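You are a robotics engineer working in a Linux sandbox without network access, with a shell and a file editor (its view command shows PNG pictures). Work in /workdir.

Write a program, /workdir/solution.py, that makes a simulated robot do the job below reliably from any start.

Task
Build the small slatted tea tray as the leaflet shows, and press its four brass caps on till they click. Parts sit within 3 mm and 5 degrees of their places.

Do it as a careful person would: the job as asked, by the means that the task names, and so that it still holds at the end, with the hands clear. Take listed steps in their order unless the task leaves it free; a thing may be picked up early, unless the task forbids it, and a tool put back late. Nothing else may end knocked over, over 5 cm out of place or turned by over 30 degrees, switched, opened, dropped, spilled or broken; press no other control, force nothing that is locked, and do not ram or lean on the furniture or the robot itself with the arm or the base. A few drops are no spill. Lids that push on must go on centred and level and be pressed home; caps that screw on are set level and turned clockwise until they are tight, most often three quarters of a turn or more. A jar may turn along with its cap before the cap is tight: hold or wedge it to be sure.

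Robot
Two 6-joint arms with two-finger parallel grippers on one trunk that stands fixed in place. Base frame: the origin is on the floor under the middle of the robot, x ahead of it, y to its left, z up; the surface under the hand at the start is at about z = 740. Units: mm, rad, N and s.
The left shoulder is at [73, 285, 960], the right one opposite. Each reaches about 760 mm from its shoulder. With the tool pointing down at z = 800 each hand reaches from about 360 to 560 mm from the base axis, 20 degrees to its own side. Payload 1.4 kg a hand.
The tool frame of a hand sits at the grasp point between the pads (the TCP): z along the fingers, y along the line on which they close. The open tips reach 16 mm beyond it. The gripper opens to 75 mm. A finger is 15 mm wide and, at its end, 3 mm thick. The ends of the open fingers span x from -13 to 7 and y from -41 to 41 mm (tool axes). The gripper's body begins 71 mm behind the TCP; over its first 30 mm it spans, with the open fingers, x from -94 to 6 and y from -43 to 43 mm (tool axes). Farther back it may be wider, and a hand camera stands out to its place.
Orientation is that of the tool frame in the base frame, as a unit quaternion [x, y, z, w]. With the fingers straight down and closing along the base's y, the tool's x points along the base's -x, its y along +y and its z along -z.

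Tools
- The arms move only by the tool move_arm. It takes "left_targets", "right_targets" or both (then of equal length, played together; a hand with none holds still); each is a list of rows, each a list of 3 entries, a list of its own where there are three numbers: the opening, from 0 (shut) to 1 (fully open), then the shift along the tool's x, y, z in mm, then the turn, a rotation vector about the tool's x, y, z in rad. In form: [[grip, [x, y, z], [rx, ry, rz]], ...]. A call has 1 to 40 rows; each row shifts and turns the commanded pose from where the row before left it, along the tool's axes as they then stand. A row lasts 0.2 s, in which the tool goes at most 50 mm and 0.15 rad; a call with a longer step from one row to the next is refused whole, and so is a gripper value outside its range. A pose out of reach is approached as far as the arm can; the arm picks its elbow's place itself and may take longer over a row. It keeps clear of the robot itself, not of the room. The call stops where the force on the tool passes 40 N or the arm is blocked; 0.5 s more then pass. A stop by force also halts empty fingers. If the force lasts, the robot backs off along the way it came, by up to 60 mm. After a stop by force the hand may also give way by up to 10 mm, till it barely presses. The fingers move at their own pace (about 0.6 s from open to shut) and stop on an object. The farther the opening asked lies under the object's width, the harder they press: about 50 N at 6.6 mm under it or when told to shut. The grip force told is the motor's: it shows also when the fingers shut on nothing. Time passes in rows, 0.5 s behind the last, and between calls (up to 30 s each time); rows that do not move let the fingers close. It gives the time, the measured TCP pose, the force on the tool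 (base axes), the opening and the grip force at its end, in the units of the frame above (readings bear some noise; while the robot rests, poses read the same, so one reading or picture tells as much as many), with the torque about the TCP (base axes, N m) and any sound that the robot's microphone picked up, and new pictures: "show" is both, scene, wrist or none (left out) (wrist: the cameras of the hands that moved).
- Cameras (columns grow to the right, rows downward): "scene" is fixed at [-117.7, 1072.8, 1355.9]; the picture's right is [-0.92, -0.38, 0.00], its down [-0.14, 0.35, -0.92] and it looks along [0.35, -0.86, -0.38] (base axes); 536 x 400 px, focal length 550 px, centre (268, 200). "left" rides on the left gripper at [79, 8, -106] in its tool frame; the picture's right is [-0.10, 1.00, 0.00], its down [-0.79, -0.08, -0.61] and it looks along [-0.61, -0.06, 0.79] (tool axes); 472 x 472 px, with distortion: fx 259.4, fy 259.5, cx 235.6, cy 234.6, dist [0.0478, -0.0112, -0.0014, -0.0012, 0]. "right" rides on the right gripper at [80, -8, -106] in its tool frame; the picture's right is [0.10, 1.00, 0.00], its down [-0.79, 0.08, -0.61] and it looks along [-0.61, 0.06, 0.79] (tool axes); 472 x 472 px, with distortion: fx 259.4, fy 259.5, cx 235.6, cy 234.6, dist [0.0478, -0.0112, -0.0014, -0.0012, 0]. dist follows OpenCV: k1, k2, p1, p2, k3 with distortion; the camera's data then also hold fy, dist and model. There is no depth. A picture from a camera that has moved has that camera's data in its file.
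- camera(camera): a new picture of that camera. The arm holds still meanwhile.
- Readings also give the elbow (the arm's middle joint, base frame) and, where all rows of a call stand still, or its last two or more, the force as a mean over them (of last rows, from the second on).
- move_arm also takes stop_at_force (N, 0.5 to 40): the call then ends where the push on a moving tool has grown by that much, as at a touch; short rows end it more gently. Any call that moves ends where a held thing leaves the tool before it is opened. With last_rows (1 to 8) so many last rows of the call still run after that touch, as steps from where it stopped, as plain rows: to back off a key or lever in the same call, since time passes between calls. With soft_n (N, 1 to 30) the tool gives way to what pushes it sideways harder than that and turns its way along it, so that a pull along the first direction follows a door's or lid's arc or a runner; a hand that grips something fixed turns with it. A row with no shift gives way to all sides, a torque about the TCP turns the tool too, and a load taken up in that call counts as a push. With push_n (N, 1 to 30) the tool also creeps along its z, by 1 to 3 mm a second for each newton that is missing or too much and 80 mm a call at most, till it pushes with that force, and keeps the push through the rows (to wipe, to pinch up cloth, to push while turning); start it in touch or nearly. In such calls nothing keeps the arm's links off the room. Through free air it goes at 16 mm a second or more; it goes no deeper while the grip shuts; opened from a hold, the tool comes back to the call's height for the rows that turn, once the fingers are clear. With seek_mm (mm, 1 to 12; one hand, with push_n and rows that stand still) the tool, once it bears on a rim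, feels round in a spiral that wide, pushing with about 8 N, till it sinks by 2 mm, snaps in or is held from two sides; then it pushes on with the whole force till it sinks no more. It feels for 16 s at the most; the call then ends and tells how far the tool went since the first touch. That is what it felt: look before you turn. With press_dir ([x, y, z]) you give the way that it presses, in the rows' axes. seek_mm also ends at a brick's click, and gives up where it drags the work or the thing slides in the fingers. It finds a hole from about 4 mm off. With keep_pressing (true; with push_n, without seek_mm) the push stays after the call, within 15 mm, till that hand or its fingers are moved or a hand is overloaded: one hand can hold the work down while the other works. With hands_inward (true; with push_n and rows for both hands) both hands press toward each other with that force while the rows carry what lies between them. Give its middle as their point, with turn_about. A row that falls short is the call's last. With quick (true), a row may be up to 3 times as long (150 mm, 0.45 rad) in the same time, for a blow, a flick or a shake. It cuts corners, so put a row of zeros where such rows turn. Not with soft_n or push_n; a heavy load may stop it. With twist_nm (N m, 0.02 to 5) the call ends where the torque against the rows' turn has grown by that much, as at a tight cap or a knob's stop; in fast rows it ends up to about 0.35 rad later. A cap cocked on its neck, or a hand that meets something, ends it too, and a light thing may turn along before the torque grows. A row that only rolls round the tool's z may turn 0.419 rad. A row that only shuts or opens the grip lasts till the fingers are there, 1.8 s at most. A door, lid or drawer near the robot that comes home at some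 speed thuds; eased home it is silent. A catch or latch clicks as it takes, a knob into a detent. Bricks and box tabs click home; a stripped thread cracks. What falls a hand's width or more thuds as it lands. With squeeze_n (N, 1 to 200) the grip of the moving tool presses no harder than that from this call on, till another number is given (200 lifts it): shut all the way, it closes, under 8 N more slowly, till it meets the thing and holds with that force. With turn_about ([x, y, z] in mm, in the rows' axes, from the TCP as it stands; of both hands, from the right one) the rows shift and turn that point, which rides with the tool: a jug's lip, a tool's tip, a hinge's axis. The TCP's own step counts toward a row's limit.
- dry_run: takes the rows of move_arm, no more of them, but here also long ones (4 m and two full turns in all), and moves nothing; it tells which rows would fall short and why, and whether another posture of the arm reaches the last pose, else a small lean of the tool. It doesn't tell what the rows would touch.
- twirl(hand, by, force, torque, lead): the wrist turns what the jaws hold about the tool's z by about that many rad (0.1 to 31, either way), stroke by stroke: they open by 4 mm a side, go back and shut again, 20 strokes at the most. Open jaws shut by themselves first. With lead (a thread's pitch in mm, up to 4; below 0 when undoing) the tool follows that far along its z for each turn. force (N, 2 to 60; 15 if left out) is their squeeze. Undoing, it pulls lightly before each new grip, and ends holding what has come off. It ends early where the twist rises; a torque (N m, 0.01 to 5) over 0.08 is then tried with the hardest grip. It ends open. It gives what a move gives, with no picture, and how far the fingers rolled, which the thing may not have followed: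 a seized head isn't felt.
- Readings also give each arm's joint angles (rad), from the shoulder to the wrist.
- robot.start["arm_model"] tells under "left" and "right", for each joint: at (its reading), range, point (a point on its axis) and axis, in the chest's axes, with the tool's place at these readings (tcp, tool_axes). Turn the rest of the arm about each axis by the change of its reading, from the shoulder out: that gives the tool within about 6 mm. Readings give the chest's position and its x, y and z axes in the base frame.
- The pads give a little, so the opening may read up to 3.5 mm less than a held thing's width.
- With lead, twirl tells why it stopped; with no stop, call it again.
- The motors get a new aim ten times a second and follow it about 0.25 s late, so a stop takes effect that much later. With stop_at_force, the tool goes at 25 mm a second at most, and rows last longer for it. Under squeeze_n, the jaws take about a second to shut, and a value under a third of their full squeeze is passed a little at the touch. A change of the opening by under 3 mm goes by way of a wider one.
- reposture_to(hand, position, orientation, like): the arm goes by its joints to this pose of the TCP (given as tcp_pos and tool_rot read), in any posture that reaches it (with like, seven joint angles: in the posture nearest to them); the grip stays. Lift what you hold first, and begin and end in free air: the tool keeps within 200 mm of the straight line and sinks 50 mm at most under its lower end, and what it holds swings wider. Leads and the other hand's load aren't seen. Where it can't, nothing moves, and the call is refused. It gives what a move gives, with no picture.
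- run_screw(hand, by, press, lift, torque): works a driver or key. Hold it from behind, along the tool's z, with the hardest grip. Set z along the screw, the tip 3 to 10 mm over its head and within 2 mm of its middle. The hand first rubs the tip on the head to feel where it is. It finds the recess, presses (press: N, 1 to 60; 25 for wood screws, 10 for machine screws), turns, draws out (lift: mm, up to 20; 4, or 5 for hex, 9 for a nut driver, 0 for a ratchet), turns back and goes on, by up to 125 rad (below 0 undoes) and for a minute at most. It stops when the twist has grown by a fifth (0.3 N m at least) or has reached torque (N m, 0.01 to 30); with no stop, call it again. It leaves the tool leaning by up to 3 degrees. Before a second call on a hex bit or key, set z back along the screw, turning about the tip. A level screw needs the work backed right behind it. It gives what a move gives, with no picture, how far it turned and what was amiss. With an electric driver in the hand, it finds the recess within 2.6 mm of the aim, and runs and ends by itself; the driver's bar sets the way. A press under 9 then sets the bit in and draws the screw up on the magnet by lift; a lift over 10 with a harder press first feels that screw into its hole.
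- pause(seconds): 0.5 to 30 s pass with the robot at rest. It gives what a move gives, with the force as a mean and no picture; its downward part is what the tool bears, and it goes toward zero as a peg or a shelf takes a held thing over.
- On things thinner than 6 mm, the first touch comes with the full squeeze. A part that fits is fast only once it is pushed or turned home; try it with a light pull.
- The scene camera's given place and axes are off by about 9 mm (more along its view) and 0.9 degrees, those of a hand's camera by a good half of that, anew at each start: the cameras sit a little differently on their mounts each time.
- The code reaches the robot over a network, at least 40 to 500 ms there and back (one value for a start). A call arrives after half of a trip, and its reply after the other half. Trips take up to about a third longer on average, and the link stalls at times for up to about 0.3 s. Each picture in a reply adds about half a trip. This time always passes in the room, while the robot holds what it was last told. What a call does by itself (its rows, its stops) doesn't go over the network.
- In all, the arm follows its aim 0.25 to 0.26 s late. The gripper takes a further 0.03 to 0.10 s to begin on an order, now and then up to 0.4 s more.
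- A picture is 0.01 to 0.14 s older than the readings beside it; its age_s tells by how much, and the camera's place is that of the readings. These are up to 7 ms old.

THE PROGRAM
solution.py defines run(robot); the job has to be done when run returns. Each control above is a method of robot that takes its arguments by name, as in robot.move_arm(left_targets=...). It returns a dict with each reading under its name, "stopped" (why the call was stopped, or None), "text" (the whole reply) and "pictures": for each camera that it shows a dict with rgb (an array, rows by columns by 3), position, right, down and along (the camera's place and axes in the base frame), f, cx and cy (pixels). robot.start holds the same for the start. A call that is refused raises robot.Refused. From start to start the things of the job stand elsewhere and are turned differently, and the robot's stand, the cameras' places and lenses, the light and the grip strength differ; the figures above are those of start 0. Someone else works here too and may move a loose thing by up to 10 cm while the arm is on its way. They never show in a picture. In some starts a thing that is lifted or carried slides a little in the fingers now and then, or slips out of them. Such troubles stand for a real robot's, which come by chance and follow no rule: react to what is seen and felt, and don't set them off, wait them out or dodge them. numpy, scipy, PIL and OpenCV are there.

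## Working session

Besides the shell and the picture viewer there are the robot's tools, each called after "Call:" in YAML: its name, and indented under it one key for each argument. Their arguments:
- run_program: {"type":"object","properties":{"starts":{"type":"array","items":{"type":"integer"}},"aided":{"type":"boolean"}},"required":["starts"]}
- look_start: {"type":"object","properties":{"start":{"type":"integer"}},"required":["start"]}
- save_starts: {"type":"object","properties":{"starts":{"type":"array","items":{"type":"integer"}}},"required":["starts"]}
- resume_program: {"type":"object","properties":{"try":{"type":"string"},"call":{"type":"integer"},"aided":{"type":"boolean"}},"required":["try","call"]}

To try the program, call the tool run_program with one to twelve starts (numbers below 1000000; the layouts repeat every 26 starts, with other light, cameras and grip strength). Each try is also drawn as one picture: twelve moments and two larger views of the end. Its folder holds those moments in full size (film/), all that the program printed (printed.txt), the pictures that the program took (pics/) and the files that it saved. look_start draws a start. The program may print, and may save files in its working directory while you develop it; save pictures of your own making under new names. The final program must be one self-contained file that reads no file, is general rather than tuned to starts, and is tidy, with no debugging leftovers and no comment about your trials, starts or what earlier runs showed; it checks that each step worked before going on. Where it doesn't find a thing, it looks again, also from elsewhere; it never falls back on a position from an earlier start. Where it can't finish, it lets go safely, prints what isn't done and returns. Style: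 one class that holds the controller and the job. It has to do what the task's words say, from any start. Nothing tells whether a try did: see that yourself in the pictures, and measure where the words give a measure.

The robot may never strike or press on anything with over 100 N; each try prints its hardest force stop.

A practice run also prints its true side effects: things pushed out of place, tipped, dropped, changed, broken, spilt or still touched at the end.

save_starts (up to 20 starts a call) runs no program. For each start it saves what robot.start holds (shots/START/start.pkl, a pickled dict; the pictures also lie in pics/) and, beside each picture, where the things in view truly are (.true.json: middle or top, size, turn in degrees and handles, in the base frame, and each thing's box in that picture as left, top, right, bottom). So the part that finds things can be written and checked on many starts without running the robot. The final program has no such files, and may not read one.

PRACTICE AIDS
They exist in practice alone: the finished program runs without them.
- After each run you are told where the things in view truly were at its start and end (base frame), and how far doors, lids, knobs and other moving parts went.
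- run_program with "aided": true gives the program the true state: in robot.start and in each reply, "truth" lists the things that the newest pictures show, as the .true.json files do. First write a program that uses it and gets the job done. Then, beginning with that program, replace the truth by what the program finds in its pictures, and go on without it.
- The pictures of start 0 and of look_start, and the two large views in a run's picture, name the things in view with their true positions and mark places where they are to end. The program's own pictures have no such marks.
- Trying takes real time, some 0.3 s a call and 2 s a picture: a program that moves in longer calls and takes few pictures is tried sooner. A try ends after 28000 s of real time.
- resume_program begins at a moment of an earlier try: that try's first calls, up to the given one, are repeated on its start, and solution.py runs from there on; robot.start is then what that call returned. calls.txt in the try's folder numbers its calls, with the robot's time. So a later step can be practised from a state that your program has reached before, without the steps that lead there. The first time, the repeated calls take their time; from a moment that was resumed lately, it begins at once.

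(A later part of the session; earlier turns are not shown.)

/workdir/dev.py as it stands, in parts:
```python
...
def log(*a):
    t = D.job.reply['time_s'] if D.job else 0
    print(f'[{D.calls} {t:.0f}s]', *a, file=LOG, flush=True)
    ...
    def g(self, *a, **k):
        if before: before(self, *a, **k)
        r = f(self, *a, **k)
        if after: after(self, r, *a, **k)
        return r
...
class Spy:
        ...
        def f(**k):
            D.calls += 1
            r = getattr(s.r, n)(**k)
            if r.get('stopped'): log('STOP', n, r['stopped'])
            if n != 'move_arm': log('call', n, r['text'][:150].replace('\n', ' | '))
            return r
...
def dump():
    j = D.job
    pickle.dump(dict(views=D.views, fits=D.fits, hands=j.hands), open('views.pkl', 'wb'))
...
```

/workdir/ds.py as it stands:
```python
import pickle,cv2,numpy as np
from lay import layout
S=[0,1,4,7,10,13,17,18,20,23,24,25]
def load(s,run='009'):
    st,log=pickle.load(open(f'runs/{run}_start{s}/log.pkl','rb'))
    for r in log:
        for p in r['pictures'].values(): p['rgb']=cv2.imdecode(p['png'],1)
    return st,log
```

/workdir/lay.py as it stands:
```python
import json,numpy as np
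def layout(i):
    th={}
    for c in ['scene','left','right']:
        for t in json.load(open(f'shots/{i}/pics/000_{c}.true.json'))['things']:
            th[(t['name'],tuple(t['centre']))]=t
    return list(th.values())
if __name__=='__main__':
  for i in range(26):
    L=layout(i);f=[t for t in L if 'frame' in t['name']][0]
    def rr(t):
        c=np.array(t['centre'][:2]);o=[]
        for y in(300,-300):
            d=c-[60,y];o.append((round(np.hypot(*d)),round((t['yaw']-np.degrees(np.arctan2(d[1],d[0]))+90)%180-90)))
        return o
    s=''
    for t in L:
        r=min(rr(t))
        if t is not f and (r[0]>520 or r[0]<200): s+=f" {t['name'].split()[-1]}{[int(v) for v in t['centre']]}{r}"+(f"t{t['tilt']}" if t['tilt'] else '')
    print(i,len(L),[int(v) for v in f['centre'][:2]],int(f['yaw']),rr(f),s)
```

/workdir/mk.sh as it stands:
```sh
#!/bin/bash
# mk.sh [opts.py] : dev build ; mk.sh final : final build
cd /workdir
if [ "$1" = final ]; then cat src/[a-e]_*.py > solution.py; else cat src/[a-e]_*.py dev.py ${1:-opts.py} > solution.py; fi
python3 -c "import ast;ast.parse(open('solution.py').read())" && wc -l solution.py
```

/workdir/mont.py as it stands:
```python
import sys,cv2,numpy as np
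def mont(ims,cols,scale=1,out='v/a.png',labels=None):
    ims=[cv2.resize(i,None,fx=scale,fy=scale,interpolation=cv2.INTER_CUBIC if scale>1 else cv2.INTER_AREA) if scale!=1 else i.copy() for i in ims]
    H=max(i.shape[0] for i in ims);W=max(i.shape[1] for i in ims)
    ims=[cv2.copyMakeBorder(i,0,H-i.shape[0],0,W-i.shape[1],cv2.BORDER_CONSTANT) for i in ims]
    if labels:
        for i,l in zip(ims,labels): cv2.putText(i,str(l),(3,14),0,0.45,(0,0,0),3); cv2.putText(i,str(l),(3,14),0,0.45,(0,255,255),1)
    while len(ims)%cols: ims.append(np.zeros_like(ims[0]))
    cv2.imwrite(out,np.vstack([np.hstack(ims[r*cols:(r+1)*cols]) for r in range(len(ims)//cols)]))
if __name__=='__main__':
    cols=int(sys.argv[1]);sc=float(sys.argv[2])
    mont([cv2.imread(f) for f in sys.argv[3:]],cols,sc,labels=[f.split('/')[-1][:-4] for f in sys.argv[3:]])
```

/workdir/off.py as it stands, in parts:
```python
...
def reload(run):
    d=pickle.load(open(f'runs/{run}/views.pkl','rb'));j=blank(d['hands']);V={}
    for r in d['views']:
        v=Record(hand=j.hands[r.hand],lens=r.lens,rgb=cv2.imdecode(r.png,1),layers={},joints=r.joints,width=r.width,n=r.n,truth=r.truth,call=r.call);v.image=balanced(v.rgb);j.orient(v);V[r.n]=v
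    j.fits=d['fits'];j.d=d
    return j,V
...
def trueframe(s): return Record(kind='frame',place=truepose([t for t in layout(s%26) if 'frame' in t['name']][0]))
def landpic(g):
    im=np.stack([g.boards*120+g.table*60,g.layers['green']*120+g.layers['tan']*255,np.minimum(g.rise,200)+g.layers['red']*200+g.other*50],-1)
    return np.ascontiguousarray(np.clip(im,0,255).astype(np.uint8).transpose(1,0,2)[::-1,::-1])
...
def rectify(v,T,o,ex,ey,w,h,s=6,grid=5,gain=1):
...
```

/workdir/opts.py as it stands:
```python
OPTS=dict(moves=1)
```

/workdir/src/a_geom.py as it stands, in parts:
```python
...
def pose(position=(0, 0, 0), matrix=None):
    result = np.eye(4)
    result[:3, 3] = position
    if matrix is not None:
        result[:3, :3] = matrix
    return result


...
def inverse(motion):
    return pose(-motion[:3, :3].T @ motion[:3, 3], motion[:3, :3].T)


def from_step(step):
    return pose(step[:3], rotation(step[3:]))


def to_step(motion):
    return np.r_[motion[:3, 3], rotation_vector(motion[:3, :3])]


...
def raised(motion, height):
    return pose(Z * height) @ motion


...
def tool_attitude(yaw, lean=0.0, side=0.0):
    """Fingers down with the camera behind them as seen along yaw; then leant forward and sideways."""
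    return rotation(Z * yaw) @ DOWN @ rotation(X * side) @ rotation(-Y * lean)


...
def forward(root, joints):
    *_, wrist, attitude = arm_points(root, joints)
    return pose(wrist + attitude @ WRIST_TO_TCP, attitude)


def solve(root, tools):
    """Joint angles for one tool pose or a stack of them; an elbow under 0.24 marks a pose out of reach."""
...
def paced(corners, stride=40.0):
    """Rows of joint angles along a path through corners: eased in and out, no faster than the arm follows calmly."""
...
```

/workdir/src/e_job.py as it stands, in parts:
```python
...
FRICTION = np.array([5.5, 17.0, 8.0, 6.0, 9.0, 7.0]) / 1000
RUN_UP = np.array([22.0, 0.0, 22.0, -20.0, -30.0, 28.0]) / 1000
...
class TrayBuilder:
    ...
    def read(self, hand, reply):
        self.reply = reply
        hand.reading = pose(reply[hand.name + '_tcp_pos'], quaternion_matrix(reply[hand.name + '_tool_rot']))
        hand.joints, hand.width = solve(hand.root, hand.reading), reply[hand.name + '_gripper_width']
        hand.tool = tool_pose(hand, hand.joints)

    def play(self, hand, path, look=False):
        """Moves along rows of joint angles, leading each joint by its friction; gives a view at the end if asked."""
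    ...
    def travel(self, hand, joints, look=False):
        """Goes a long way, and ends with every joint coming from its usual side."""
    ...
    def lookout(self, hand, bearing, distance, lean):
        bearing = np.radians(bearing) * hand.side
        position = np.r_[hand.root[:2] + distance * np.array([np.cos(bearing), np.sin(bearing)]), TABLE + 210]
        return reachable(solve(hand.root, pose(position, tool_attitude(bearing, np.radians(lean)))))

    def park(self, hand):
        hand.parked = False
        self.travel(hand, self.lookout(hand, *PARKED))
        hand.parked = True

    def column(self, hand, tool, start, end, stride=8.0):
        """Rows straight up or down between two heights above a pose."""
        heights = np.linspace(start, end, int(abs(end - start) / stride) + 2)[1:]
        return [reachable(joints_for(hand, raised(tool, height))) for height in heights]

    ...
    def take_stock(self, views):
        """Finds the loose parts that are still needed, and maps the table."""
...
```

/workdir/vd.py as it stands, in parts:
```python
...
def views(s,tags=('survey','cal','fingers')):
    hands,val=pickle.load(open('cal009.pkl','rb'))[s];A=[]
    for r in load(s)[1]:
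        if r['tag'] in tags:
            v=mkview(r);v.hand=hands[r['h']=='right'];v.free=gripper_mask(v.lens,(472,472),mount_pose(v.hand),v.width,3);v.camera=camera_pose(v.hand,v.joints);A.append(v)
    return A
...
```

View /workdir/v/a.png

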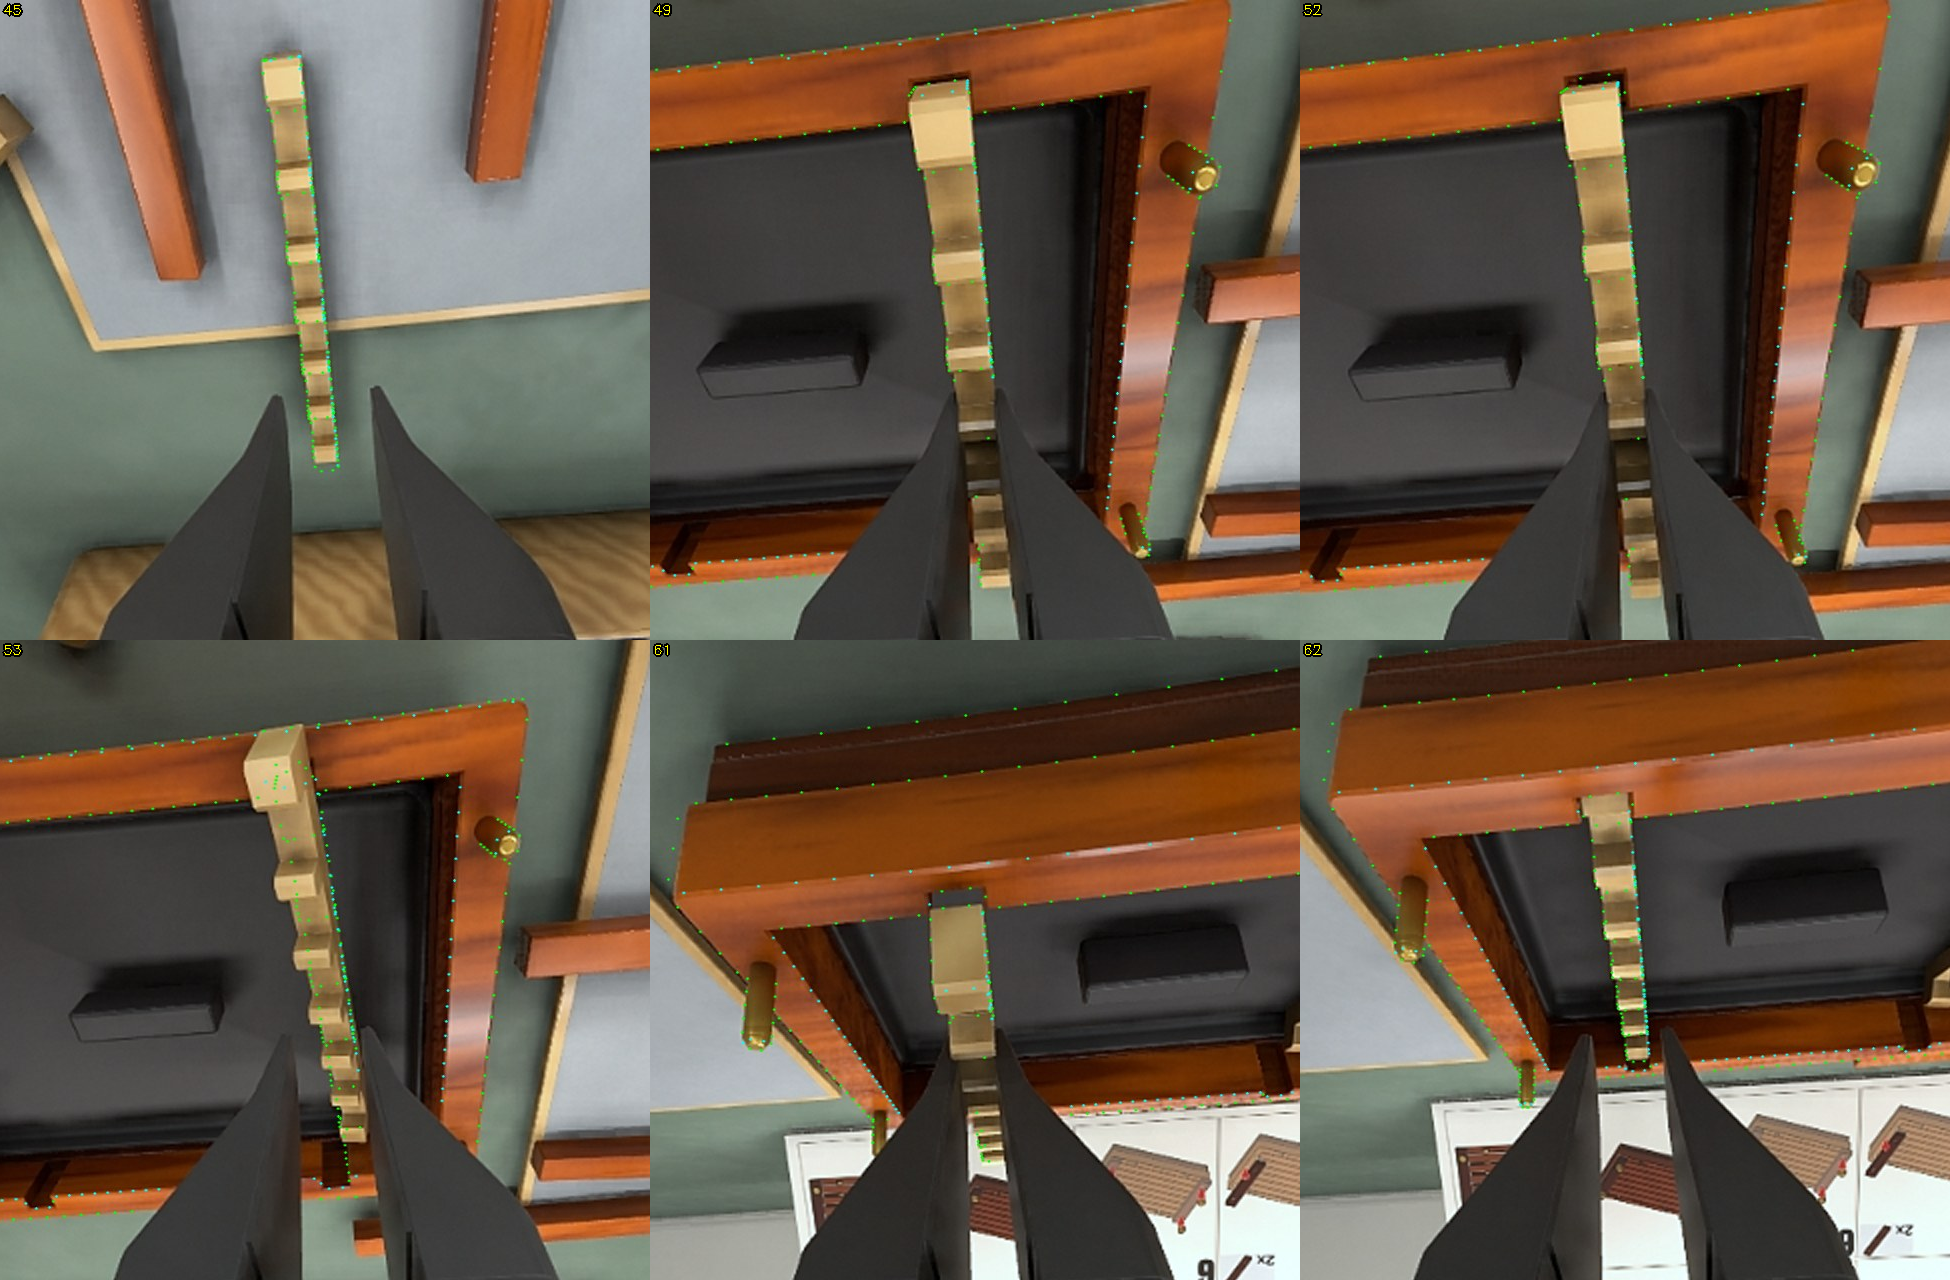

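```bash
cd /workdir && awk '/^\[(1[5-7][0-9]|19[6-9]|20[0-9]|21[0-9]) /' runs/012_start22/log.txt | grep play | cut -c1-120 | sed 's/     play//' | head -56; cat > t13.py <<'E'
exec(open('off.py').read())
j,V=reload('012_start22');F={(f.n,f.kind):f.place for f in j.fits};ims=[]
for n,x,y in((44,60,1),(44,-60,1),(62,-60,-1),(62,-60,1),(49,60,1),(49,60,-1)):
    v=V[n];T=inverse(v.camera)@F[n,'frame']
    im=rectify(v,T,(x-15,y*67-15,46),X,Y,30,30,12,5,1.5)
    if im.std()>5: ims.append(im)
for n,(a,b) in((53,(180,20)),(49,(185,25)),(52,(185,20)),(62,(200,60))):
    ims.append(cv2.resize(V[n].rgb[b:b+72,a:a+72,::-1],None,fx=5,fy=5,interpolation=cv2.INTER_CUBIC))
mont(ims,5)
E
python3 t13.py
```

```text
[150 354s] 7 z 67.1 off [-0.6 -0.  -0.8] q [-0.2  4.7 -7.5  9.  -2.3 -1. ] F [-0. -1.  2.] w 8.9
[151 356s] 7 z 67.1 off [-0.4  0.9  0.6] q [-1.2 -7.7 13.9 -9.8  6.6  4.4] F [ 1. -1.  2.] w 8.9
[152 358s] 7 z 67.1 off [ 0.1 -0.6 -0.6] q [ -0.   -1.7   7.3 -11.1  -2.4  -1.3] F [ 0. -0.  2.] w 8.9
[153 360s] 7 z 67.1 off [0.1 0.4 0.5] q [ 0.4 -1.6  1.1 -0.4 -0.4 -5.5] F [-1.  0.  2.] w 8.9
[154 362s] 3 z 57.1 off [ 1.4 -0.8  4.3] q [  0.7  -2.9 -11.7  11.2  -0.3  -4.2] F [ 1. -1.  4.] w 8.9
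[155 364s] 7 z 68.1 off [1.  0.4 0.5] q [ 1.7 -1.3  1.5 -4.  -0.7 -5.2] F [ 0. -1.  1.] w 8.9
[156 366s] 7 z 68.1 off [-0.8 -0.7 -0.5] q [-2.5  1.1  0.1  0.1  2.2  3.5] F [-1.  0.  1.] w 8.9
[157 368s] 7 z 68.1 off [ 0.1  0.9 -1. ] q [ 2.1  1.8 -0.3  1.  -3.5 -3.7] F [ 1. -0.  1.] w 8.9
[158 370s] 7 z 68.1 off [-0.7 -0.2 -0.5] q [-0.6  2.1 -3.2  4.5 -2.4 -1.1] F [ 2. -3.  0.] w 8.9
[159 370s] 1 z 68.1 off [-0.8 -0.  -0.8] q [ 0.   2.8 -3.7  5.7 -3.9 -1.1] F [0. 0. 0.] w 8.9
[160 373s] 7 z 67.3 off [-0.6 -0.8  0.3] q [-2.6  3.3 -8.7 10.2  3.4  5.6] F [ 1. -1.  1.] w 8.9
[161 375s] 7 z 67.3 off [-1.   0.9 -2.2] q [ 1.2  5.1 -3.9  7.9 -5.  -1.7] F [ 2. -3.  0.] w 8.9
[162 377s] 7 z 67.3 off [ 1.3 -0.9  1.9] q [ 1.  -1.1 -4.6 -0.2 -1.6 -1. ] F [ 1. -2.  2.] w 8.9
[163 379s] 7 z 67.3 off [1.9 0.7 1.3] q [ 3.2 -3.   2.  -5.4  0.6 -1.8] F [ 0. -2.  1.] w 8.9
[164 381s] 7 z 67.3 off [-2.   0.4 -0.7] q [-1.9 -5.8 13.3 -7.1 -1.7 -3.2] F [ 1. -2.  0.] w 8.9
[165 382s] 3 z 57.3 off [-1.7  0.3  5.3] q [ -1.5 -12.1  -1.3  16.6  -1.6  -3. ] F [-2.  2.  5.] w 8.9
[166 384s] 7 z 68.3 off [ 0.1 -0.3 -1.3] q [ 0.5  4.5 -4.1  1.8 -2.6  1.2] F [ 0. -1.  1.] w 8.9
[167 385s] 1 z 68.3 off [ 0.1 -0.3 -1.3] q [ 0.5  4.5 -4.1  1.8 -2.6  1.2] F [ 0. -1.  2.] w 8.9
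[168 387s] 7 z 67.1 off [1.1 0.1 1.1] q [ 0.6 -2.5  2.1 -4.4  3.6  1.5] F [ 0. -1.  2.] w 8.9
[169 389s] 7 z 67.1 off [-0.7 -0.2 -1.9] q [ 0.6  4.9 -3.   2.9 -5.5  1.2] F [-1. -0.  0.] w 8.9
[170 391s] 7 z 67.1 off [0.  0.  0.7] q [-0.1  0.1 -3.2  4.4  0.3 -0.1] F [-0. -1.  2.] w 8.9
[171 392s] 3 z 57.1 off [-0.4  0.4  5.3] q [ -0.5  -6.1 -12.3  24.    2.2   0.7] F [ 0. -1.  5.] w 8.9
[172 394s] 7 z 68.1 off [-0.4 -0.1 -0.2] q [-1.3  1.8 -2.8  3.3  1.4 -3.2] F [ 0. -0.  2.] w 8.9
[173 395s] 1 z 68.1 off [-0.4 -0.1 -0.2] q [-1.3  1.8 -2.8  3.3  1.4 -3.2] F [ 1. -0. -0.] w 8.9
[174 397s] 7 z 67.1 off [-0.7 -1.  -0.2] q [-1.7  2.1 -3.8  3.5 -1.3  1.7] F [-0.  1.  1.] w 8.9
[175 399s] 7 z 67.1 off [-0.2 -0.6 -0.1] q [-1.8  1.3 -1.7  0.5  2.8  0.5] F [ 1. -1.  1.] w 8.9
[176 401s] 7 z 67.1 off [ 0.5  0.2 -0.2] q [ 1.3  0.8 -0.7 -0.5 -0.8  0.3] F [-0. -1.  1.] w 8.9
[177 403s] 3 z 57.1 off [0.6 0.4 0.1] q [ 1.6  0.2 -0.8  0.5 -0.5  2. ] F [-0. -0.  1.] w 8.9
[178 404s] 3 z 41.1 off [1.3 0.  0.7] q [ 2.1 -0.3 -1.7 -1.7 -1.4 -1.1] F [ 0. -0.  2.] w 8.9
[179 405s] 1 z 41.1 off [ 0.4  1.  -0.8] q [ 2.2  1.5 -0.4  1.1 -1.  -0.1] F [ 0. -1.  1.] w 19.3
[196 439s] 1 z 63.0 off [-0.  -0.9 -0.9] q [ -0.2  -3.7  11.7 -10.7  -4.4  -3. ] F [ 6. -3.  0.] w 12.9
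[197 441s] 7 z 63.1 off [-0.  -1.   1.1] q [-1.7 -4.7  5.4 -4.5  0.3  1. ] F [ 8. -3.  1.] w 12.9
[198 443s] 7 z 63.1 off [-0.3 -0.1  0.8] q [  0.2   7.3 -17.7  14.2  -1.8   0.7] F [ 6. -2. -1.] w 12.9
[199 445s] 7 z 63.1 off [ 0.1  1.  -2.2] q [ 1.8  5.1 -1.6 -0.3  0.1  1.9] F [ 6. -4. -1.] w 12.9
[200 448s] 8 z 63.1 off [-0.9  1.7 -2.2] q [  1.4  -8.2  24.6 -13.5   2.2   0.7] F [-1.  0. -1.] w 12.9
[201 450s] 8 z 63.1 off [ 0.3 -1.1  1.1] q [-1.6 -1.4 -1.2 -1.2  0.2  1. ] F [ 9. -4.  0.] w 12.9
[202 451s] 3 z 53.1 off [ 2.3 -4.1  5. ] q [  0.5  -4.9  -6.6  -5.9 -17.6   2.1] F [ 4. -2.  1.] w 12.9
[203 454s] 8 z 64.1 off [-0.3 -0.8 -0.5] q [-1.5  4.2 -6.4  4.4 -1.  -6.1] F [-0.  0. -1.] w 12.9
[204 456s] 7 z 64.1 off [2.  0.1 3.3] q [ 2.5 -4.7 -2.6 -1.9 -2.1  2.6] F [-1.  1. -1.] w 12.9
[205 458s] 7 z 64.1 off [-0.   0.4  0.5] q [  0.    4.6 -11.5   9.2   2.4   2.2] F [10. -5. -1.] w 12.9
[206 458s] 1 z 64.1 off [-0.1  0.5  0.1] q [  0.5  10.4 -21.5  16.2   1.1   1.2] F [ 6. -3. -0.] w 12.9
[207 461s] 7 z 62.8 off [-0.2  0.2  0.2] q [ 0.2  3.7 -8.4  6.4  0.8  4. ] F [ 7. -4. -1.] w 12.9
[208 463s] 7 z 62.8 off [-0.2  0.2 -0.8] q [ 0.2 -0.7  4.7 -2.8 -0.7 -3. ] F [ 6. -4.  0.] w 12.9
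[209 464s] 3 z 52.8 off [ 0.2 -0.   3.4] q [ 0.2 -9.4  5.6 -0.4  0.2  0.9] F [ 0. -1.  0.] w 12.9
[210 466s] 8 z 63.8 off [-0.1  0.3  0.7] q [ 0.9 -5.7  8.9 -3.8 -1.4 -3.2] F [11. -4. -1.] w 12.9
[211 467s] 1 z 63.8 off [-0.3  0.4 -0.1] q [ 1.2 -0.9  2.4  0.7 -2.8 -4.1] F [ 3. -2. -0.] w 12.9
[212 469s] 7 z 62.3 off [-0.3  0.9 -0.3] q [ 1.4 -7.2 15.5 -8.3 -0.3 -0.5] F [-8.  3. -0.] w 12.9
[213 471s] 7 z 62.3 off [ 1.2 -1.4  0.8] q [ -1.1  11.7 -26.2  12.1  -1.1  -1.8] F [ 6. -3.  0.] w 12.9
[214 473s] 7 z 62.3 off [-1.3  1.2 -2.2] q [  1.5 -10.6  29.7 -16.9  -1.7   0.6] F [ 6. -4. -0.] w 12.9
[215 475s] 7 z 62.3 off [ 1.5 -0.9  3.9] q [ -1.    3.7 -22.6  13.1   2.5  -0. ] F [ 3. -2.  0.] w 12.9
[216 477s] 7 z 62.3 off [-1.2  0.9 -0.4] q [  0.5 -10.7  22.5  -9.6   0.2  -3. ] F [-4.  2. -0.] w 12.9
[217 479s] 3 z 52.3 off [-0.2  0.2 -2.6] q [  0.9  -0.5  11.5 -11.3  -1.8   3.1] F [-3.  2.  0.] w 12.9
[218 479s] 1 z 51.3 off [-0.1  0.2 -1.5] q [ 1.  -0.3  6.7 -6.6 -1.8  3. ] F [1. 0. 1.] w 12.9
[219 480s] 1 z 51.3 off [-3.2  0.4 -2.1] q [ 0.9  2.   4.3  5.6 -7.6  6.9] F [-5.  3. -0.] w 18.8
```

View /workdir/v/a.png

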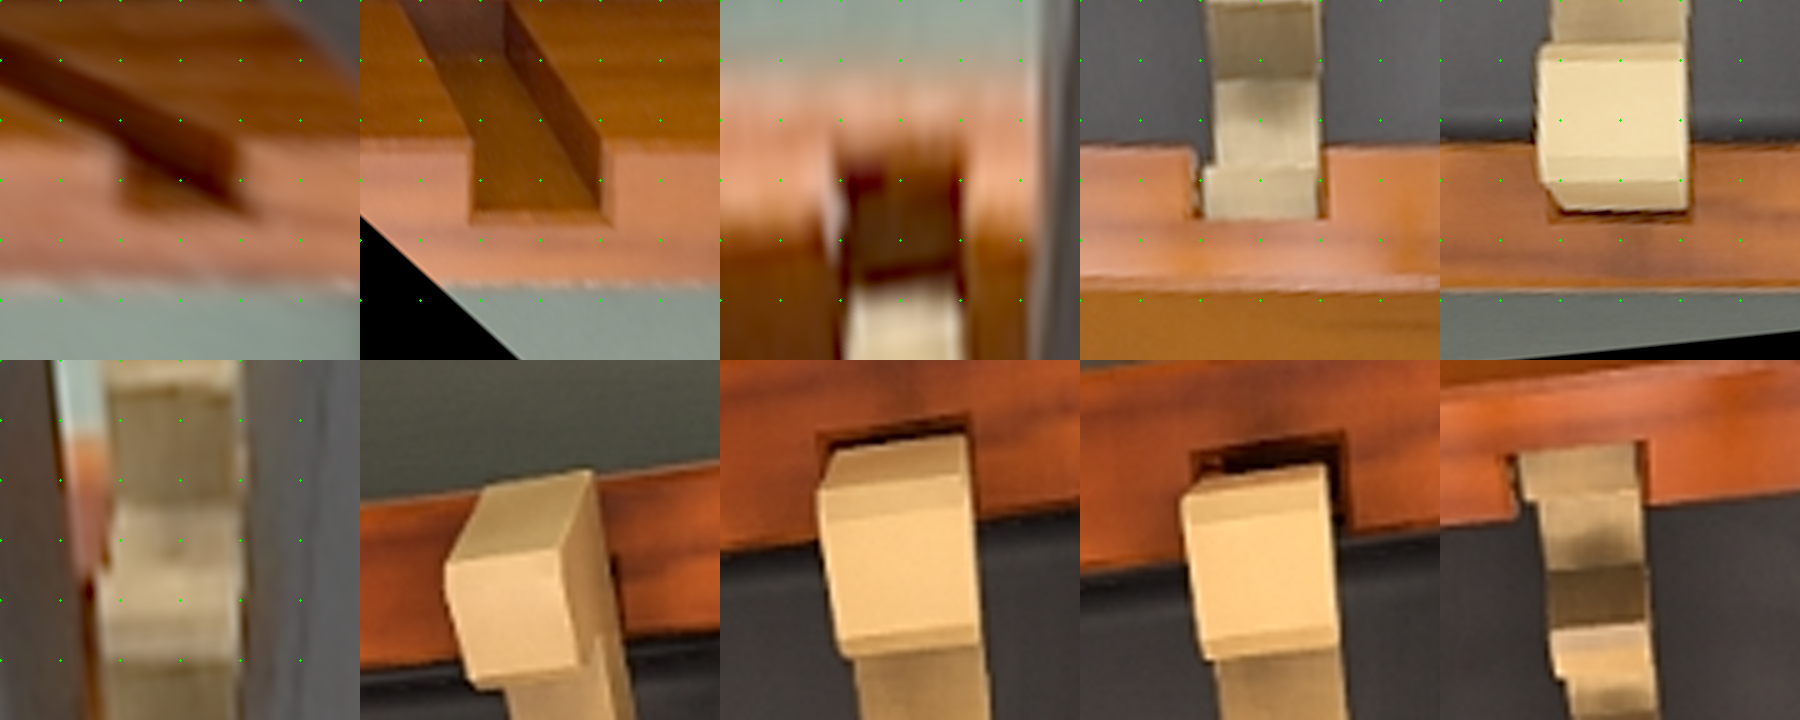

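```bash
cd /workdir
cat > o1.py <<'E'
def main(j):
    L,R=j.hands
    for h in sorted(j.hands,key=lambda h:abs(h.tool[1,3])): j.park(h)
    out={}
    def raw(h,cmds):
        rows=[]
        for c in cmds:
            a=forward(h.root,c);s=to_step(inverse(h.aim)@a);h.aim=a;rows.append([0,s[:3].tolist(),s[3:].tolist()])
        j.read(h,j.robot.move_arm(**{h.name+'_targets':rows}))
    h=L;h.grip=0
    def posture(r,lean,roll=0): return solve(h.root,pose(h.root*(1,1,0)+(r*np.cos(.2),-r*np.sin(.2),850),tool_attitude(-.2+roll,np.radians(lean))))
    q=posture(470,15);j.travel(h,q)
    for k in range(5):
        c=solve(h.root,h.aim);e=np.eye(6)[k];rec=[]
        lever=(forward(h.root,q+e*1e-3)-forward(h.root,q))[:3,3]*1e3;p0=h.reading[:3,3].copy()
        for d in list(range(0,40,2))+list(range(40,-20,-3))+[-10,0]:
            raw(h,[c+e*d*1e-3]);dp=h.reading[:3,3]-p0;m=dp@lever/(lever@lever);rec.append((d,m*1e3,np.linalg.norm(dp-m*lever)))
        out['ramp',k]=rec
    rng=np.random.default_rng(1)
    for name,q in(('a',posture(470,15)),('b',posture(400,0,.8))):
        j.travel(h,q);T0=forward(h.root,q)
        for method in 'ABCDE':
            rec=[]
            for n in range(9):
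                T=pose(rng.uniform(-2,2,3))@T0;g=solve(h.root,T);top=solve(h.root,raised(T,20))
                if method in 'AB':
                    j.play(h,paced([hand_goal(h),top,top-RUN_UP])+[top]+j.column(h,T,20,0,8 if method=='A' else 3))
                elif method=='C':
                    amp=FRICTION*1.2+.008;j.play(h,[top]*2);h.drift*=0
                    raw(h,[g+h.trim+amp*(-1)**i*(1-i/10)*(1,1,-1,-1,1,1) for i in range(10)]+[g+h.trim]);h.goal=g
                else:
                    up=np.array([22,35,30,-45,-35,30])*1e-3
                    j.play(h,[g-up]*3+([g] if method=='D' else [g-up*.6,g-up*.25,g]))
                e1=np.r_[h.reading[:3,3]-T[:3,3],(h.joints-g)*1e3]
                j.play(h,j.column(h,T,0,-4,5));e2=h.reading[:3,3]-T[:3,3]+4*Z
                rec.append(np.r_[e1,e2])
            out[name,method]=rec
    pickle.dump(out,open('out.pkl','wb'))
hand_goal=lambda h:h.goal
OPTS=dict(main=main)
E
./mk.sh o1.py
```

```text
1440 solution.py
```

Call:
run_program:
  starts: [5,22]
  aided: true

```text
start 5: the program ran to its end; ended at 486 s after 413 calls; force stops 0; side effects: none; picture: runs/013_start5/film.png
truly, at the start (base frame, mm): tea tray frame middle [392.0, 1.0, 773.0], turned 176.0 degrees; small drip pan middle [484.0, -387.0, 759.0], turned 61.0 degrees; tray slat middle [215.0, 220.0, 755.0], turned -90.0 degrees; tray slat middle [258.0, 220.0, 755.0], turned -90.0 degrees; tray slat middle [331.0, 250.0, 755.0], turned 87.0 degrees; tray slat middle [387.0, 220.0, 755.0], turned -90.0 degrees; tray slat middle [438.0, 292.0, 755.0], turned -87.0 degrees; notched bearer middle [479.0, 228.0, 757.0], turned 92.0 degrees; end rail middle [239.0, -509.0, 746.0], turned 160.0 degrees; notched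 bearer middle [525.0, 292.0, 757.0], turned -73.0 degrees; end rail middle [227.0, -370.0, 754.0], turned 179.0 degrees; brass cap middle [358.0, -212.0, 755.0], turned 55.0 degrees; brass cap middle [437.0, -110.0, 747.0], turned 77.0 degrees; brass cap middle [449.0, -170.0, 747.0], turned 115.0 degrees; brass cap middle [211.0, -143.0, 747.0], turned -108.0 degrees; slat board middle [365.0, 220.0, 744.0], turned -90.0 degrees
truly, at the end (base frame, mm): tea tray frame middle [392.0, 1.0, 773.0], turned 176.0 degrees; small drip pan middle [484.0, -387.0, 759.0], turned 61.0 degrees; tray slat middle [215.0, 220.0, 755.0], turned -90.0 degrees; tray slat middle [258.0, 220.0, 755.0], turned -90.0 degrees; tray slat middle [331.0, 250.0, 755.0], turned 87.0 degrees; tray slat middle [387.0, 220.0, 755.0], turned -90.0 degrees; tray slat middle [438.0, 292.0, 755.0], turned -87.0 degrees; notched bearer middle [479.0, 228.0, 757.0], turned 92.0 degrees; end rail middle [239.0, -509.0, 746.0], turned 160.0 degrees; notched bearer middle [525.0, 292.0, 757.0], turned -73.0 degrees; end rail middle [227.0, -370.0, 754.0], turned 179.0 degrees; brass cap middle [358.0, -212.0, 755.0], turned 55.0 degrees; brass cap middle [437.0, -110.0, 747.0], turned 77.0 degrees; brass cap middle [449.0, -170.0, 747.0], turned 115.0 degrees; brass cap middle [211.0, -143.0, 747.0], turned -108.0 degrees; slat board middle [365.0, 220.0, 744.0], turned -90.0 degrees
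filled --------------- 486.4 413

start 22: the program ran to its end; ended at 480 s after 413 calls; force stops 0; side effects: none; picture: runs/013_start22/film.png
truly, at the start (base frame, mm): tea tray frame middle [490.0, 5.0, 773.0], turned -90.0 degrees; small drip pan middle [566.0, -350.0, 759.0], turned 80.0 degrees; tray slat middle [313.0, 304.0, 755.0], turned -91.0 degrees; tray slat middle [358.0, 270.0, 755.0], turned -90.0 degrees; tray slat middle [401.0, 270.0, 755.0], turned -90.0 degrees; tray slat middle [585.0, 255.0, 755.0], turned 88.0 degrees; tray slat middle [484.0, 235.0, 755.0], turned -91.0 degrees; tray slat middle [625.0, 169.0, 755.0], turned -87.0 degrees; notched bearer middle [546.0, 369.0, 757.0], turned -90.0 degrees; end rail middle [433.0, -260.0, 754.0], turned -90.0 degrees; notched bearer middle [685.0, 340.0, 753.0], turned -151.0 degrees; end rail middle [379.0, -260.0, 754.0], turned -90.0 degrees; brass cap middle [385.0, 12.0, 747.0], turned 71.0 degrees; brass cap middle [503.0, -206.0, 755.0], turned 168.0 degrees; brass cap middle [326.0, -410.0, 747.0], turned 91.0 degrees; brass cap middle [368.0, -470.0, 747.0], turned 16.0 degrees
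truly, at the end (base frame, mm): tea tray frame middle [490.0, 5.0, 773.0], turned -90.0 degrees; small drip pan middle [566.0, -350.0, 759.0], turned 80.0 degrees; tray slat middle [313.0, 304.0, 755.0], turned -91.0 degrees; tray slat middle [358.0, 270.0, 755.0], turned -90.0 degrees; tray slat middle [401.0, 270.0, 755.0], turned -90.0 degrees; tray slat middle [585.0, 255.0, 755.0], turned 88.0 degrees; tray slat middle [484.0, 235.0, 755.0], turned -91.0 degrees; tray slat middle [625.0, 169.0, 755.0], turned -87.0 degrees; notched bearer middle [546.0, 369.0, 757.0], turned -90.0 degrees; end rail middle [433.0, -260.0, 754.0], turned -90.0 degrees; notched bearer middle [685.0, 340.0, 753.0], turned -151.0 degrees; end rail middle [379.0, -260.0, 754.0], turned -90.0 degrees; brass cap middle [385.0, 12.0, 747.0], turned 71.0 degrees; brass cap middle [503.0, -206.0, 755.0], turned 168.0 degrees; brass cap middle [326.0, -410.0, 747.0], turned 91.0 degrees; brass cap middle [368.0, -470.0, 747.0], turned 16.0 degrees
filled --------------- 479.8 413
```

```bash
cd /workdir && python3 - <<'E'
import pickle,numpy as np
np.set_printoptions(precision=1,suppress=True,linewidth=250)
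for s in(5,22):
    o=pickle.load(open(f'runs/013_start{s}/out.pkl','rb'))
    if s==5:
      print('cmd',np.array(o['ramp',0])[:,0].astype(int))
      for k in range(5):
        a=np.array(o['ramp',k]);print(k,a[:,1].round().astype(int),'cross',a[:,2].max().round(1))
    for k,a in o.items():
        if k[0]!='ramp':
            a=np.array(a)[1:];print(s,k,'mean',a[:,:3].mean(0),'sd',a[:,:3].std(0),'qsd',a[:,3:9].std(0),'| after',a[:,9:].mean(0),a[:,9:].std(0),'delta',(a[:,9:]-a[:,:3]).mean(0),(a[:,9:]-a[:,:3]).std(0))
E
```

```text
cmd [  0   2   4   6   8  10  12  14  16  18  20  22  24  26  28  30  32  34  36  38  40  37  34  31  28  25  22  19  16  13  10   7   4   1  -2  -5  -8 -11 -14 -17 -10   0]
0 [  0   2   2   5   7   8   9  11  14  16  17  20  23  23  25  28  29  30  33  33  36  35  34  32  30  29  26  24  22  18  16  14   9   5   3  -1  -2  -3 -10 -12  -8  -4] cross 5.3
1 [ 0  0  0  0  0  5  7  9  8 15 16 17 17 17 23 23 32 32 33 32 33 32 32 31 31 31 31 29 29 29 29 29 28 27 27 22 20 19 20 11 12 17] cross 2.8
2 [ -1  -1  -1  -1   4   8   7   6   6  11  16  20  20  20  19  25  25  25  29  29  29  29  29  23  23  23  23  17  17   6  -3  -4  -3  -7 -10 -13 -17 -18 -22 -24 -23 -19] cross 1.5
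3 [ 0  9 11 11 14 14 14 14 21 21 25 25 25 30 30 30 30 39 49 51 51 51 51 45 45 38 38 39 29 30 30 23 23 21 21 21  9 10 10  1  6 17] cross 4.2
4 [  0   0   0   0   0   0   8   5   6   7  11  10  11  14  14  16  18  19  19  23  24  24  13  27  17  15  16  17  17  14   8   4   7   7   2   3  -9  -6 -13 -13 -12  -9] cross 1.2
5 ('a', 'A') mean [ 0.4 -0.9  1.4] sd [0.3 0.3 0.8] qsd [1.2 3.4 4.6 3.4 2.1 1.1] | after [ 0.4 -0.8  0.7] [0.4 0.3 0.5] delta [ 0.   0.1 -0.7] [0.6 0.2 1.1]
5 ('a', 'B') mean [-1.6 -1.8 -1.2] sd [0.8 0.8 0.9] qsd [2.4 2.4 7.6 5.8 2.3 1.9] | after [-1.6 -1.7 -1.3] [0.9 0.7 0.9] delta [ 0.1  0.1 -0.1] [0.7 0.2 0.8]
5 ('a', 'C') mean [-2.  -2.5 -1.8] sd [0.9 0.5 1.4] qsd [1.1 3.2 3.3 3.1 1.1 1.6] | after [-1.7 -2.3 -2.3] [0.6 0.5 0.6] delta [ 0.4  0.2 -0.6] [0.7 0.4 1.4]
5 ('a', 'D') mean [ 0.3 -4.   0.8] sd [1.  1.2 1.4] qsd [3.  4.7 8.7 6.  2.8 2.7] | after [-2.2 -2.8 -3. ] [0.6 0.8 1.5] delta [-2.5  1.2 -3.8] [0.9 0.8 1.7]
5 ('a', 'E') mean [-1.9 -2.1 -4.4] sd [1.1 0.4 0.7] qsd [1.2 5.4 9.5 5.  1.8 1.6] | after [-1.6 -2.3 -3.7] [1.  0.7 0.7] delta [ 0.3 -0.2  0.7] [0.5 0.3 0.6]
5 ('b', 'A') mean [-3.2 -3.6 -6.6] sd [0.7 0.7 1. ] qsd [1.4 3.5 5.9 4.2 1.9 1.5] | after [-2.8 -3.5 -5.7] [0.4 0.6 0.8] delta [0.3 0.1 0.9] [0.5 0.2 0.6]
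5 ('b', 'B') mean [-2.1 -4.3 -7.5] sd [0.7 0.5 0.6] qsd [1.7 3.6 5.9 4.8 2.1 1.4] | after [-2.2 -4.3 -7.4] [0.8 0.6 0.9] delta [-0.1 -0.   0.2] [0.3 0.3 0.5]
5 ('b', 'C') mean [-2.2 -4.9 -7.2] sd [0.8 0.4 0.7] qsd [1.1 3.5 3.7 0.6 0.9 1.5] | after [-1.6 -4.8 -7.9] [1.  0.4 1.1] delta [ 0.6  0.1 -0.7] [0.6 0.6 1.5]
5 ('b', 'D') mean [-0.3 -5.6 -4.8] sd [0.7 0.9 0.9] qsd [2.4 2.6 6.  5.  2.4 3.2] | after [-2.5 -4.6 -7.9] [0.7 1.1 0.7] delta [-2.2  1.  -3.1] [0.8 0.4 0.7]
5 ('b', 'E') mean [-1.4 -4.4 -9.3] sd [1.  0.9 0.9] qsd [2.6 2.6 4.5 2.1 1.8 3.1] | after [-1.2 -4.4 -7.9] [0.6 0.8 0.5] delta [0.1 0.1 1.4] [0.6 0.3 0.8]
22 ('a', 'A') mean [-0.5 -0.5  0.7] sd [0.5 0.7 0.5] qsd [1.5 4.8 7.3 5.1 1.1 1.6] | after [-0.4 -0.3  1. ] [0.3 0.5 0.3] delta [0.2 0.2 0.2] [0.3 0.4 0.6]
22 ('a', 'B') mean [-2.  -1.1 -1.6] sd [0.9 0.4 1.2] qsd [1.1 3.8 9.9 7.8 1.7 2.7] | after [-2.1 -1.  -1.4] [0.9 0.6 1.2] delta [-0.1  0.1  0.2] [1.  0.2 1. ]
22 ('a', 'C') mean [-2.2 -2.2 -2.2] sd [1.  0.3 1. ] qsd [0.9 1.8 2.8 2.2 0.8 1.3] | after [-2.2 -2.6 -2.8] [0.6 0.6 1.3] delta [-0.1 -0.5 -0.6] [0.9 0.8 1.2]
22 ('a', 'D') mean [-0.7 -4.  -1.3] sd [0.6 0.3 1.3] qsd [1.1 4.7 5.3 5.7 1.9 2.3] | after [-2.2 -3.1 -4.1] [0.7 0.4 0.8] delta [-1.5  0.9 -2.8] [0.7 0.4 1.2]
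22 ('a', 'E') mean [-3.3 -2.  -5.5] sd [0.5 0.1 0.9] qsd [1.  2.2 5.1 4.1 2.1 1.5] | after [-2.7 -2.1 -4.1] [0.8 0.2 1.1] delta [ 0.5 -0.1  1.4] [0.7 0.2 0.9]
22 ('b', 'A') mean [-3.7 -2.8 -6.6] sd [0.6 0.2 1. ] qsd [0.8 2.9 3.3 3.1 1.9 2. ] | after [-3.4 -2.8 -6. ] [0.6 0.3 0.5] delta [0.3 0.  0.7] [0.4 0.2 0.7]
22 ('b', 'B') mean [-2.7 -3.7 -7.4] sd [0.4 0.4 0.6] qsd [1.3 3.4 4.2 3.  1.7 2.5] | after [-3.  -3.6 -7.4] [0.5 0.5 0.8] delta [-0.2  0.1 -0. ] [0.6 0.2 0.5]
22 ('b', 'C') mean [-1.3 -4.5 -6.7] sd [0.6 0.2 1. ] qsd [0.9 2.1 2.7 2.8 1.5 1.5] | after [-2.  -4.5 -7.7] [0.6 0.5 0.5] delta [-0.7  0.  -1. ] [0.6 0.5 1.1]
22 ('b', 'D') mean [-0.9 -4.8 -6. ] sd [0.4 0.3 0.8] qsd [1.2 1.9 3.4 2.7 2.7 1.1] | after [-2.5 -4.3 -8.6] [0.3 0.4 0.9] delta [-1.6  0.5 -2.6] [0.4 0.2 0.8]
22 ('b', 'E') mean [-1.9 -4.  -8.3] sd [0.5 0.5 0.3] qsd [1.3 1.8 3.8 3.  1.  2.3] | after [-1.9 -4.  -8. ] [0.6 0.3 0.3] delta [0.  0.  0.3] [0.6 0.3 0.2]
```

```bash
cd /workdir && ls runs/013_start5 | head; sed -n '60,62p' runs/013_start5/calls.txt | cut -c1-400; cat > o2.py <<'E'
def main(j):
    L,R=j.hands
    for h in sorted(j.hands,key=lambda h:abs(h.tool[1,3])): j.park(h)
    def raw(h,cmds,rnd=None):
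        rows=[]
        for c in cmds:
            a=forward(h.root,c);s=to_step(inverse(h.aim)@a)
            if rnd: s=np.r_[s[:3].round(rnd[0]),s[3:].round(rnd[1])]
            h.aim=h.aim@from_step(s);rows.append([0,s[:3].tolist(),s[3:].tolist()])
        j.read(h,j.robot.move_arm(**{h.name+'_targets':rows}))
    h=L;h.grip=0
    q=solve(h.root,pose(h.root*(1,1,0)+(420,-50,870),tool_attitude(-.2,.3)));j.travel(h,q);T=forward(h.root,q)
    def settle(tag):
        o=[]
        for k in range(2):
            amp=FRICTION*1.2+.008;raw(h,[q+amp*(-1)**i*(1-i/10)*(1,1,-1,-1,1,1) for i in range(10)]+[q]);o.append(np.r_[h.reading[:3,3]-T[:3,3],(h.joints-q)*1e3])
        log(tag,np.mean(o,0))
    settle('first');settle('again')
    for k in range(20): raw(h,[q])
    settle('20 holds')
    for k in range(2):
        raw(h,[q+np.eye(6)[0]*.0004*i for i in range(1,41)]);raw(h,[q])
    settle('tiny turret steps')
    for k in range(20): raw(h,[q+np.eye(6)[0]*.002*k])
    raw(h,[q]);settle('single small steps')
    for k in range(3): raw(h,[q+np.array([.04,.03,0,-.03,.04,.04])*(np.cos(i*np.pi/4)-1)+np.array([0,0,.06,0,.05,-.05])*np.sin(i*np.pi/4) for i in range(1,41)])
    settle('loops')
    for k in range(3): j.travel(h,j.lookout(h,20,300,0));j.travel(h,q)
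    settle('travels')
    r=j.robot.reposture_to(hand='left',position=T[:3,3].tolist(),orientation=quat(T[:3,:3]),like=j.reply['left_joint angles']);h.aim=T
    settle('repost')
def quat(M):
    from scipy.spatial.transform import Rotation
    return Rotation.from_matrix(M).as_quat().tolist()
OPTS=dict(main=main)
E
./mk.sh o2.py
```

```text
calls.txt
film
film.png
log.txt
out.pkl
pics
printed.txt
solution.py
views.pkl
60 59.2 s move_arm
61 60.1 s move_arm
62 61.0 s move_arm
1435 solution.py
```

Call:
run_program:
  starts: [5]
  aided: true

```text
start 5: the program ran to its end; ended at 154 s after 74 calls; force stops 0; side effects: none; picture: runs/014_start5/film.png
truly, at the start (base frame, mm): tea tray frame middle [392.0, 1.0, 773.0], turned 176.0 degrees; small drip pan middle [484.0, -387.0, 759.0], turned 61.0 degrees; tray slat middle [215.0, 220.0, 755.0], turned -90.0 degrees; tray slat middle [258.0, 220.0, 755.0], turned -90.0 degrees; tray slat middle [331.0, 250.0, 755.0], turned 87.0 degrees; tray slat middle [387.0, 220.0, 755.0], turned -90.0 degrees; tray slat middle [438.0, 292.0, 755.0], turned -87.0 degrees; notched bearer middle [479.0, 228.0, 757.0], turned 92.0 degrees; end rail middle [239.0, -509.0, 746.0], turned 160.0 degrees; notched bearer middle [525.0, 292.0, 757.0], turned -73.0 degrees; end rail middle [227.0, -370.0, 754.0], turned 179.0 degrees; brass cap middle [358.0, -212.0, 755.0], turned 55.0 degrees; brass cap middle [437.0, -110.0, 747.0], turned 77.0 degrees; brass cap middle [449.0, -170.0, 747.0], turned 115.0 degrees; brass cap middle [211.0, -143.0, 747.0], turned -108.0 degrees; slat board middle [365.0, 220.0, 744.0], turned -90.0 degrees
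truly, at the end (base frame, mm): tea tray frame middle [392.0, 1.0, 773.0], turned 176.0 degrees; small drip pan middle [484.0, -387.0, 759.0], turned 61.0 degrees; tray slat middle [215.0, 220.0, 755.0], turned -90.0 degrees; tray slat middle [258.0, 220.0, 755.0], turned -90.0 degrees; tray slat middle [331.0, 250.0, 755.0], turned 87.0 degrees; tray slat middle [387.0, 220.0, 755.0], turned -90.0 degrees; tray slat middle [438.0, 292.0, 755.0], turned -87.0 degrees; notched bearer middle [479.0, 228.0, 757.0], turned 92.0 degrees; end rail middle [239.0, -509.0, 746.0], turned 160.0 degrees; notched bearer middle [525.0, 292.0, 757.0], turned -73.0 degrees; end rail middle [227.0, -370.0, 754.0], turned 179.0 degrees; brass cap middle [358.0, -212.0, 755.0], turned 55.0 degrees; brass cap middle [437.0, -110.0, 747.0], turned 77.0 degrees; brass cap middle [449.0, -170.0, 747.0], turned 115.0 degrees; brass cap middle [211.0, -143.0, 747.0], turned -108.0 degrees; slat board middle [365.0, 220.0, 744.0], turned -90.0 degrees
filled --------------- 154.3 74
```

```bash
cd /workdir && cut -c1-160 runs/014_start5/log.txt
```

```text
[5 17s] first [-1.6  0.4 -3.5  0.4  4.3  6.8 -3.7  1.1  3. ]
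[7 23s] again [-2.3  0.4 -3.5  0.8  4.6  5.9  0.1 -1.6 -1.1]
[29 45s] 20 holds [-0.5  0.7 -1.4  1.8  3.2  0.3  1.  -0.2  1.8]
[35 70s] tiny turret steps [ 1.3  2.9 -2.2  6.4  9.  -5.3 -0.1 -0.3 -8. ]
[58 93s] single small steps [ 1.1  2.2 -2.7  4.6  8.2 -2.1 -3.5 -0.1 -8.2]
[63 125s] loops [ 2.4  0.5 -3.3  4.3 13.7 -8.  -4.2 -7.7 -5.7]
[71 148s] travels [ 1.6  0.8 -3.6  3.7 10.8 -2.2 -7.2 -4.5 -4.7]
[72 148s] call reposture_to time_s: 148.7 | left_tcp_pos: [481.4, 250.6, 866.4] | left_tool_rot: [0.101, 0.984, -0.017, 0.149] | left_contact_force: [2.5, -0.1,
[74 154s] repost [-0.9  0.5 -2.6  1.   6.7 -0.8  2.5 -0.7 -1.6]
```

```bash
cd /workdir && cat > t10.py <<'E'
exec(open('off.py').read())
ims=[]
for s in(5,6):
    j,V=reload(f'012_start{s}');j.frame=trueframe(s)
    j.take_stock([v for n,v in V.items() if n<=38 and v.width<5]);g=j.ground;ims.append(landpic(g))
    im=np.stack([g.layers['pale'],g.layers['green'],g.layers['tan']],-1)*255
    ims.append(np.ascontiguousarray(im.astype(np.uint8).transpose(1,0,2)[::-1,::-1]))
mont(ims,2,.9)
E
python3 t10.py
```

```text
(no output)
```

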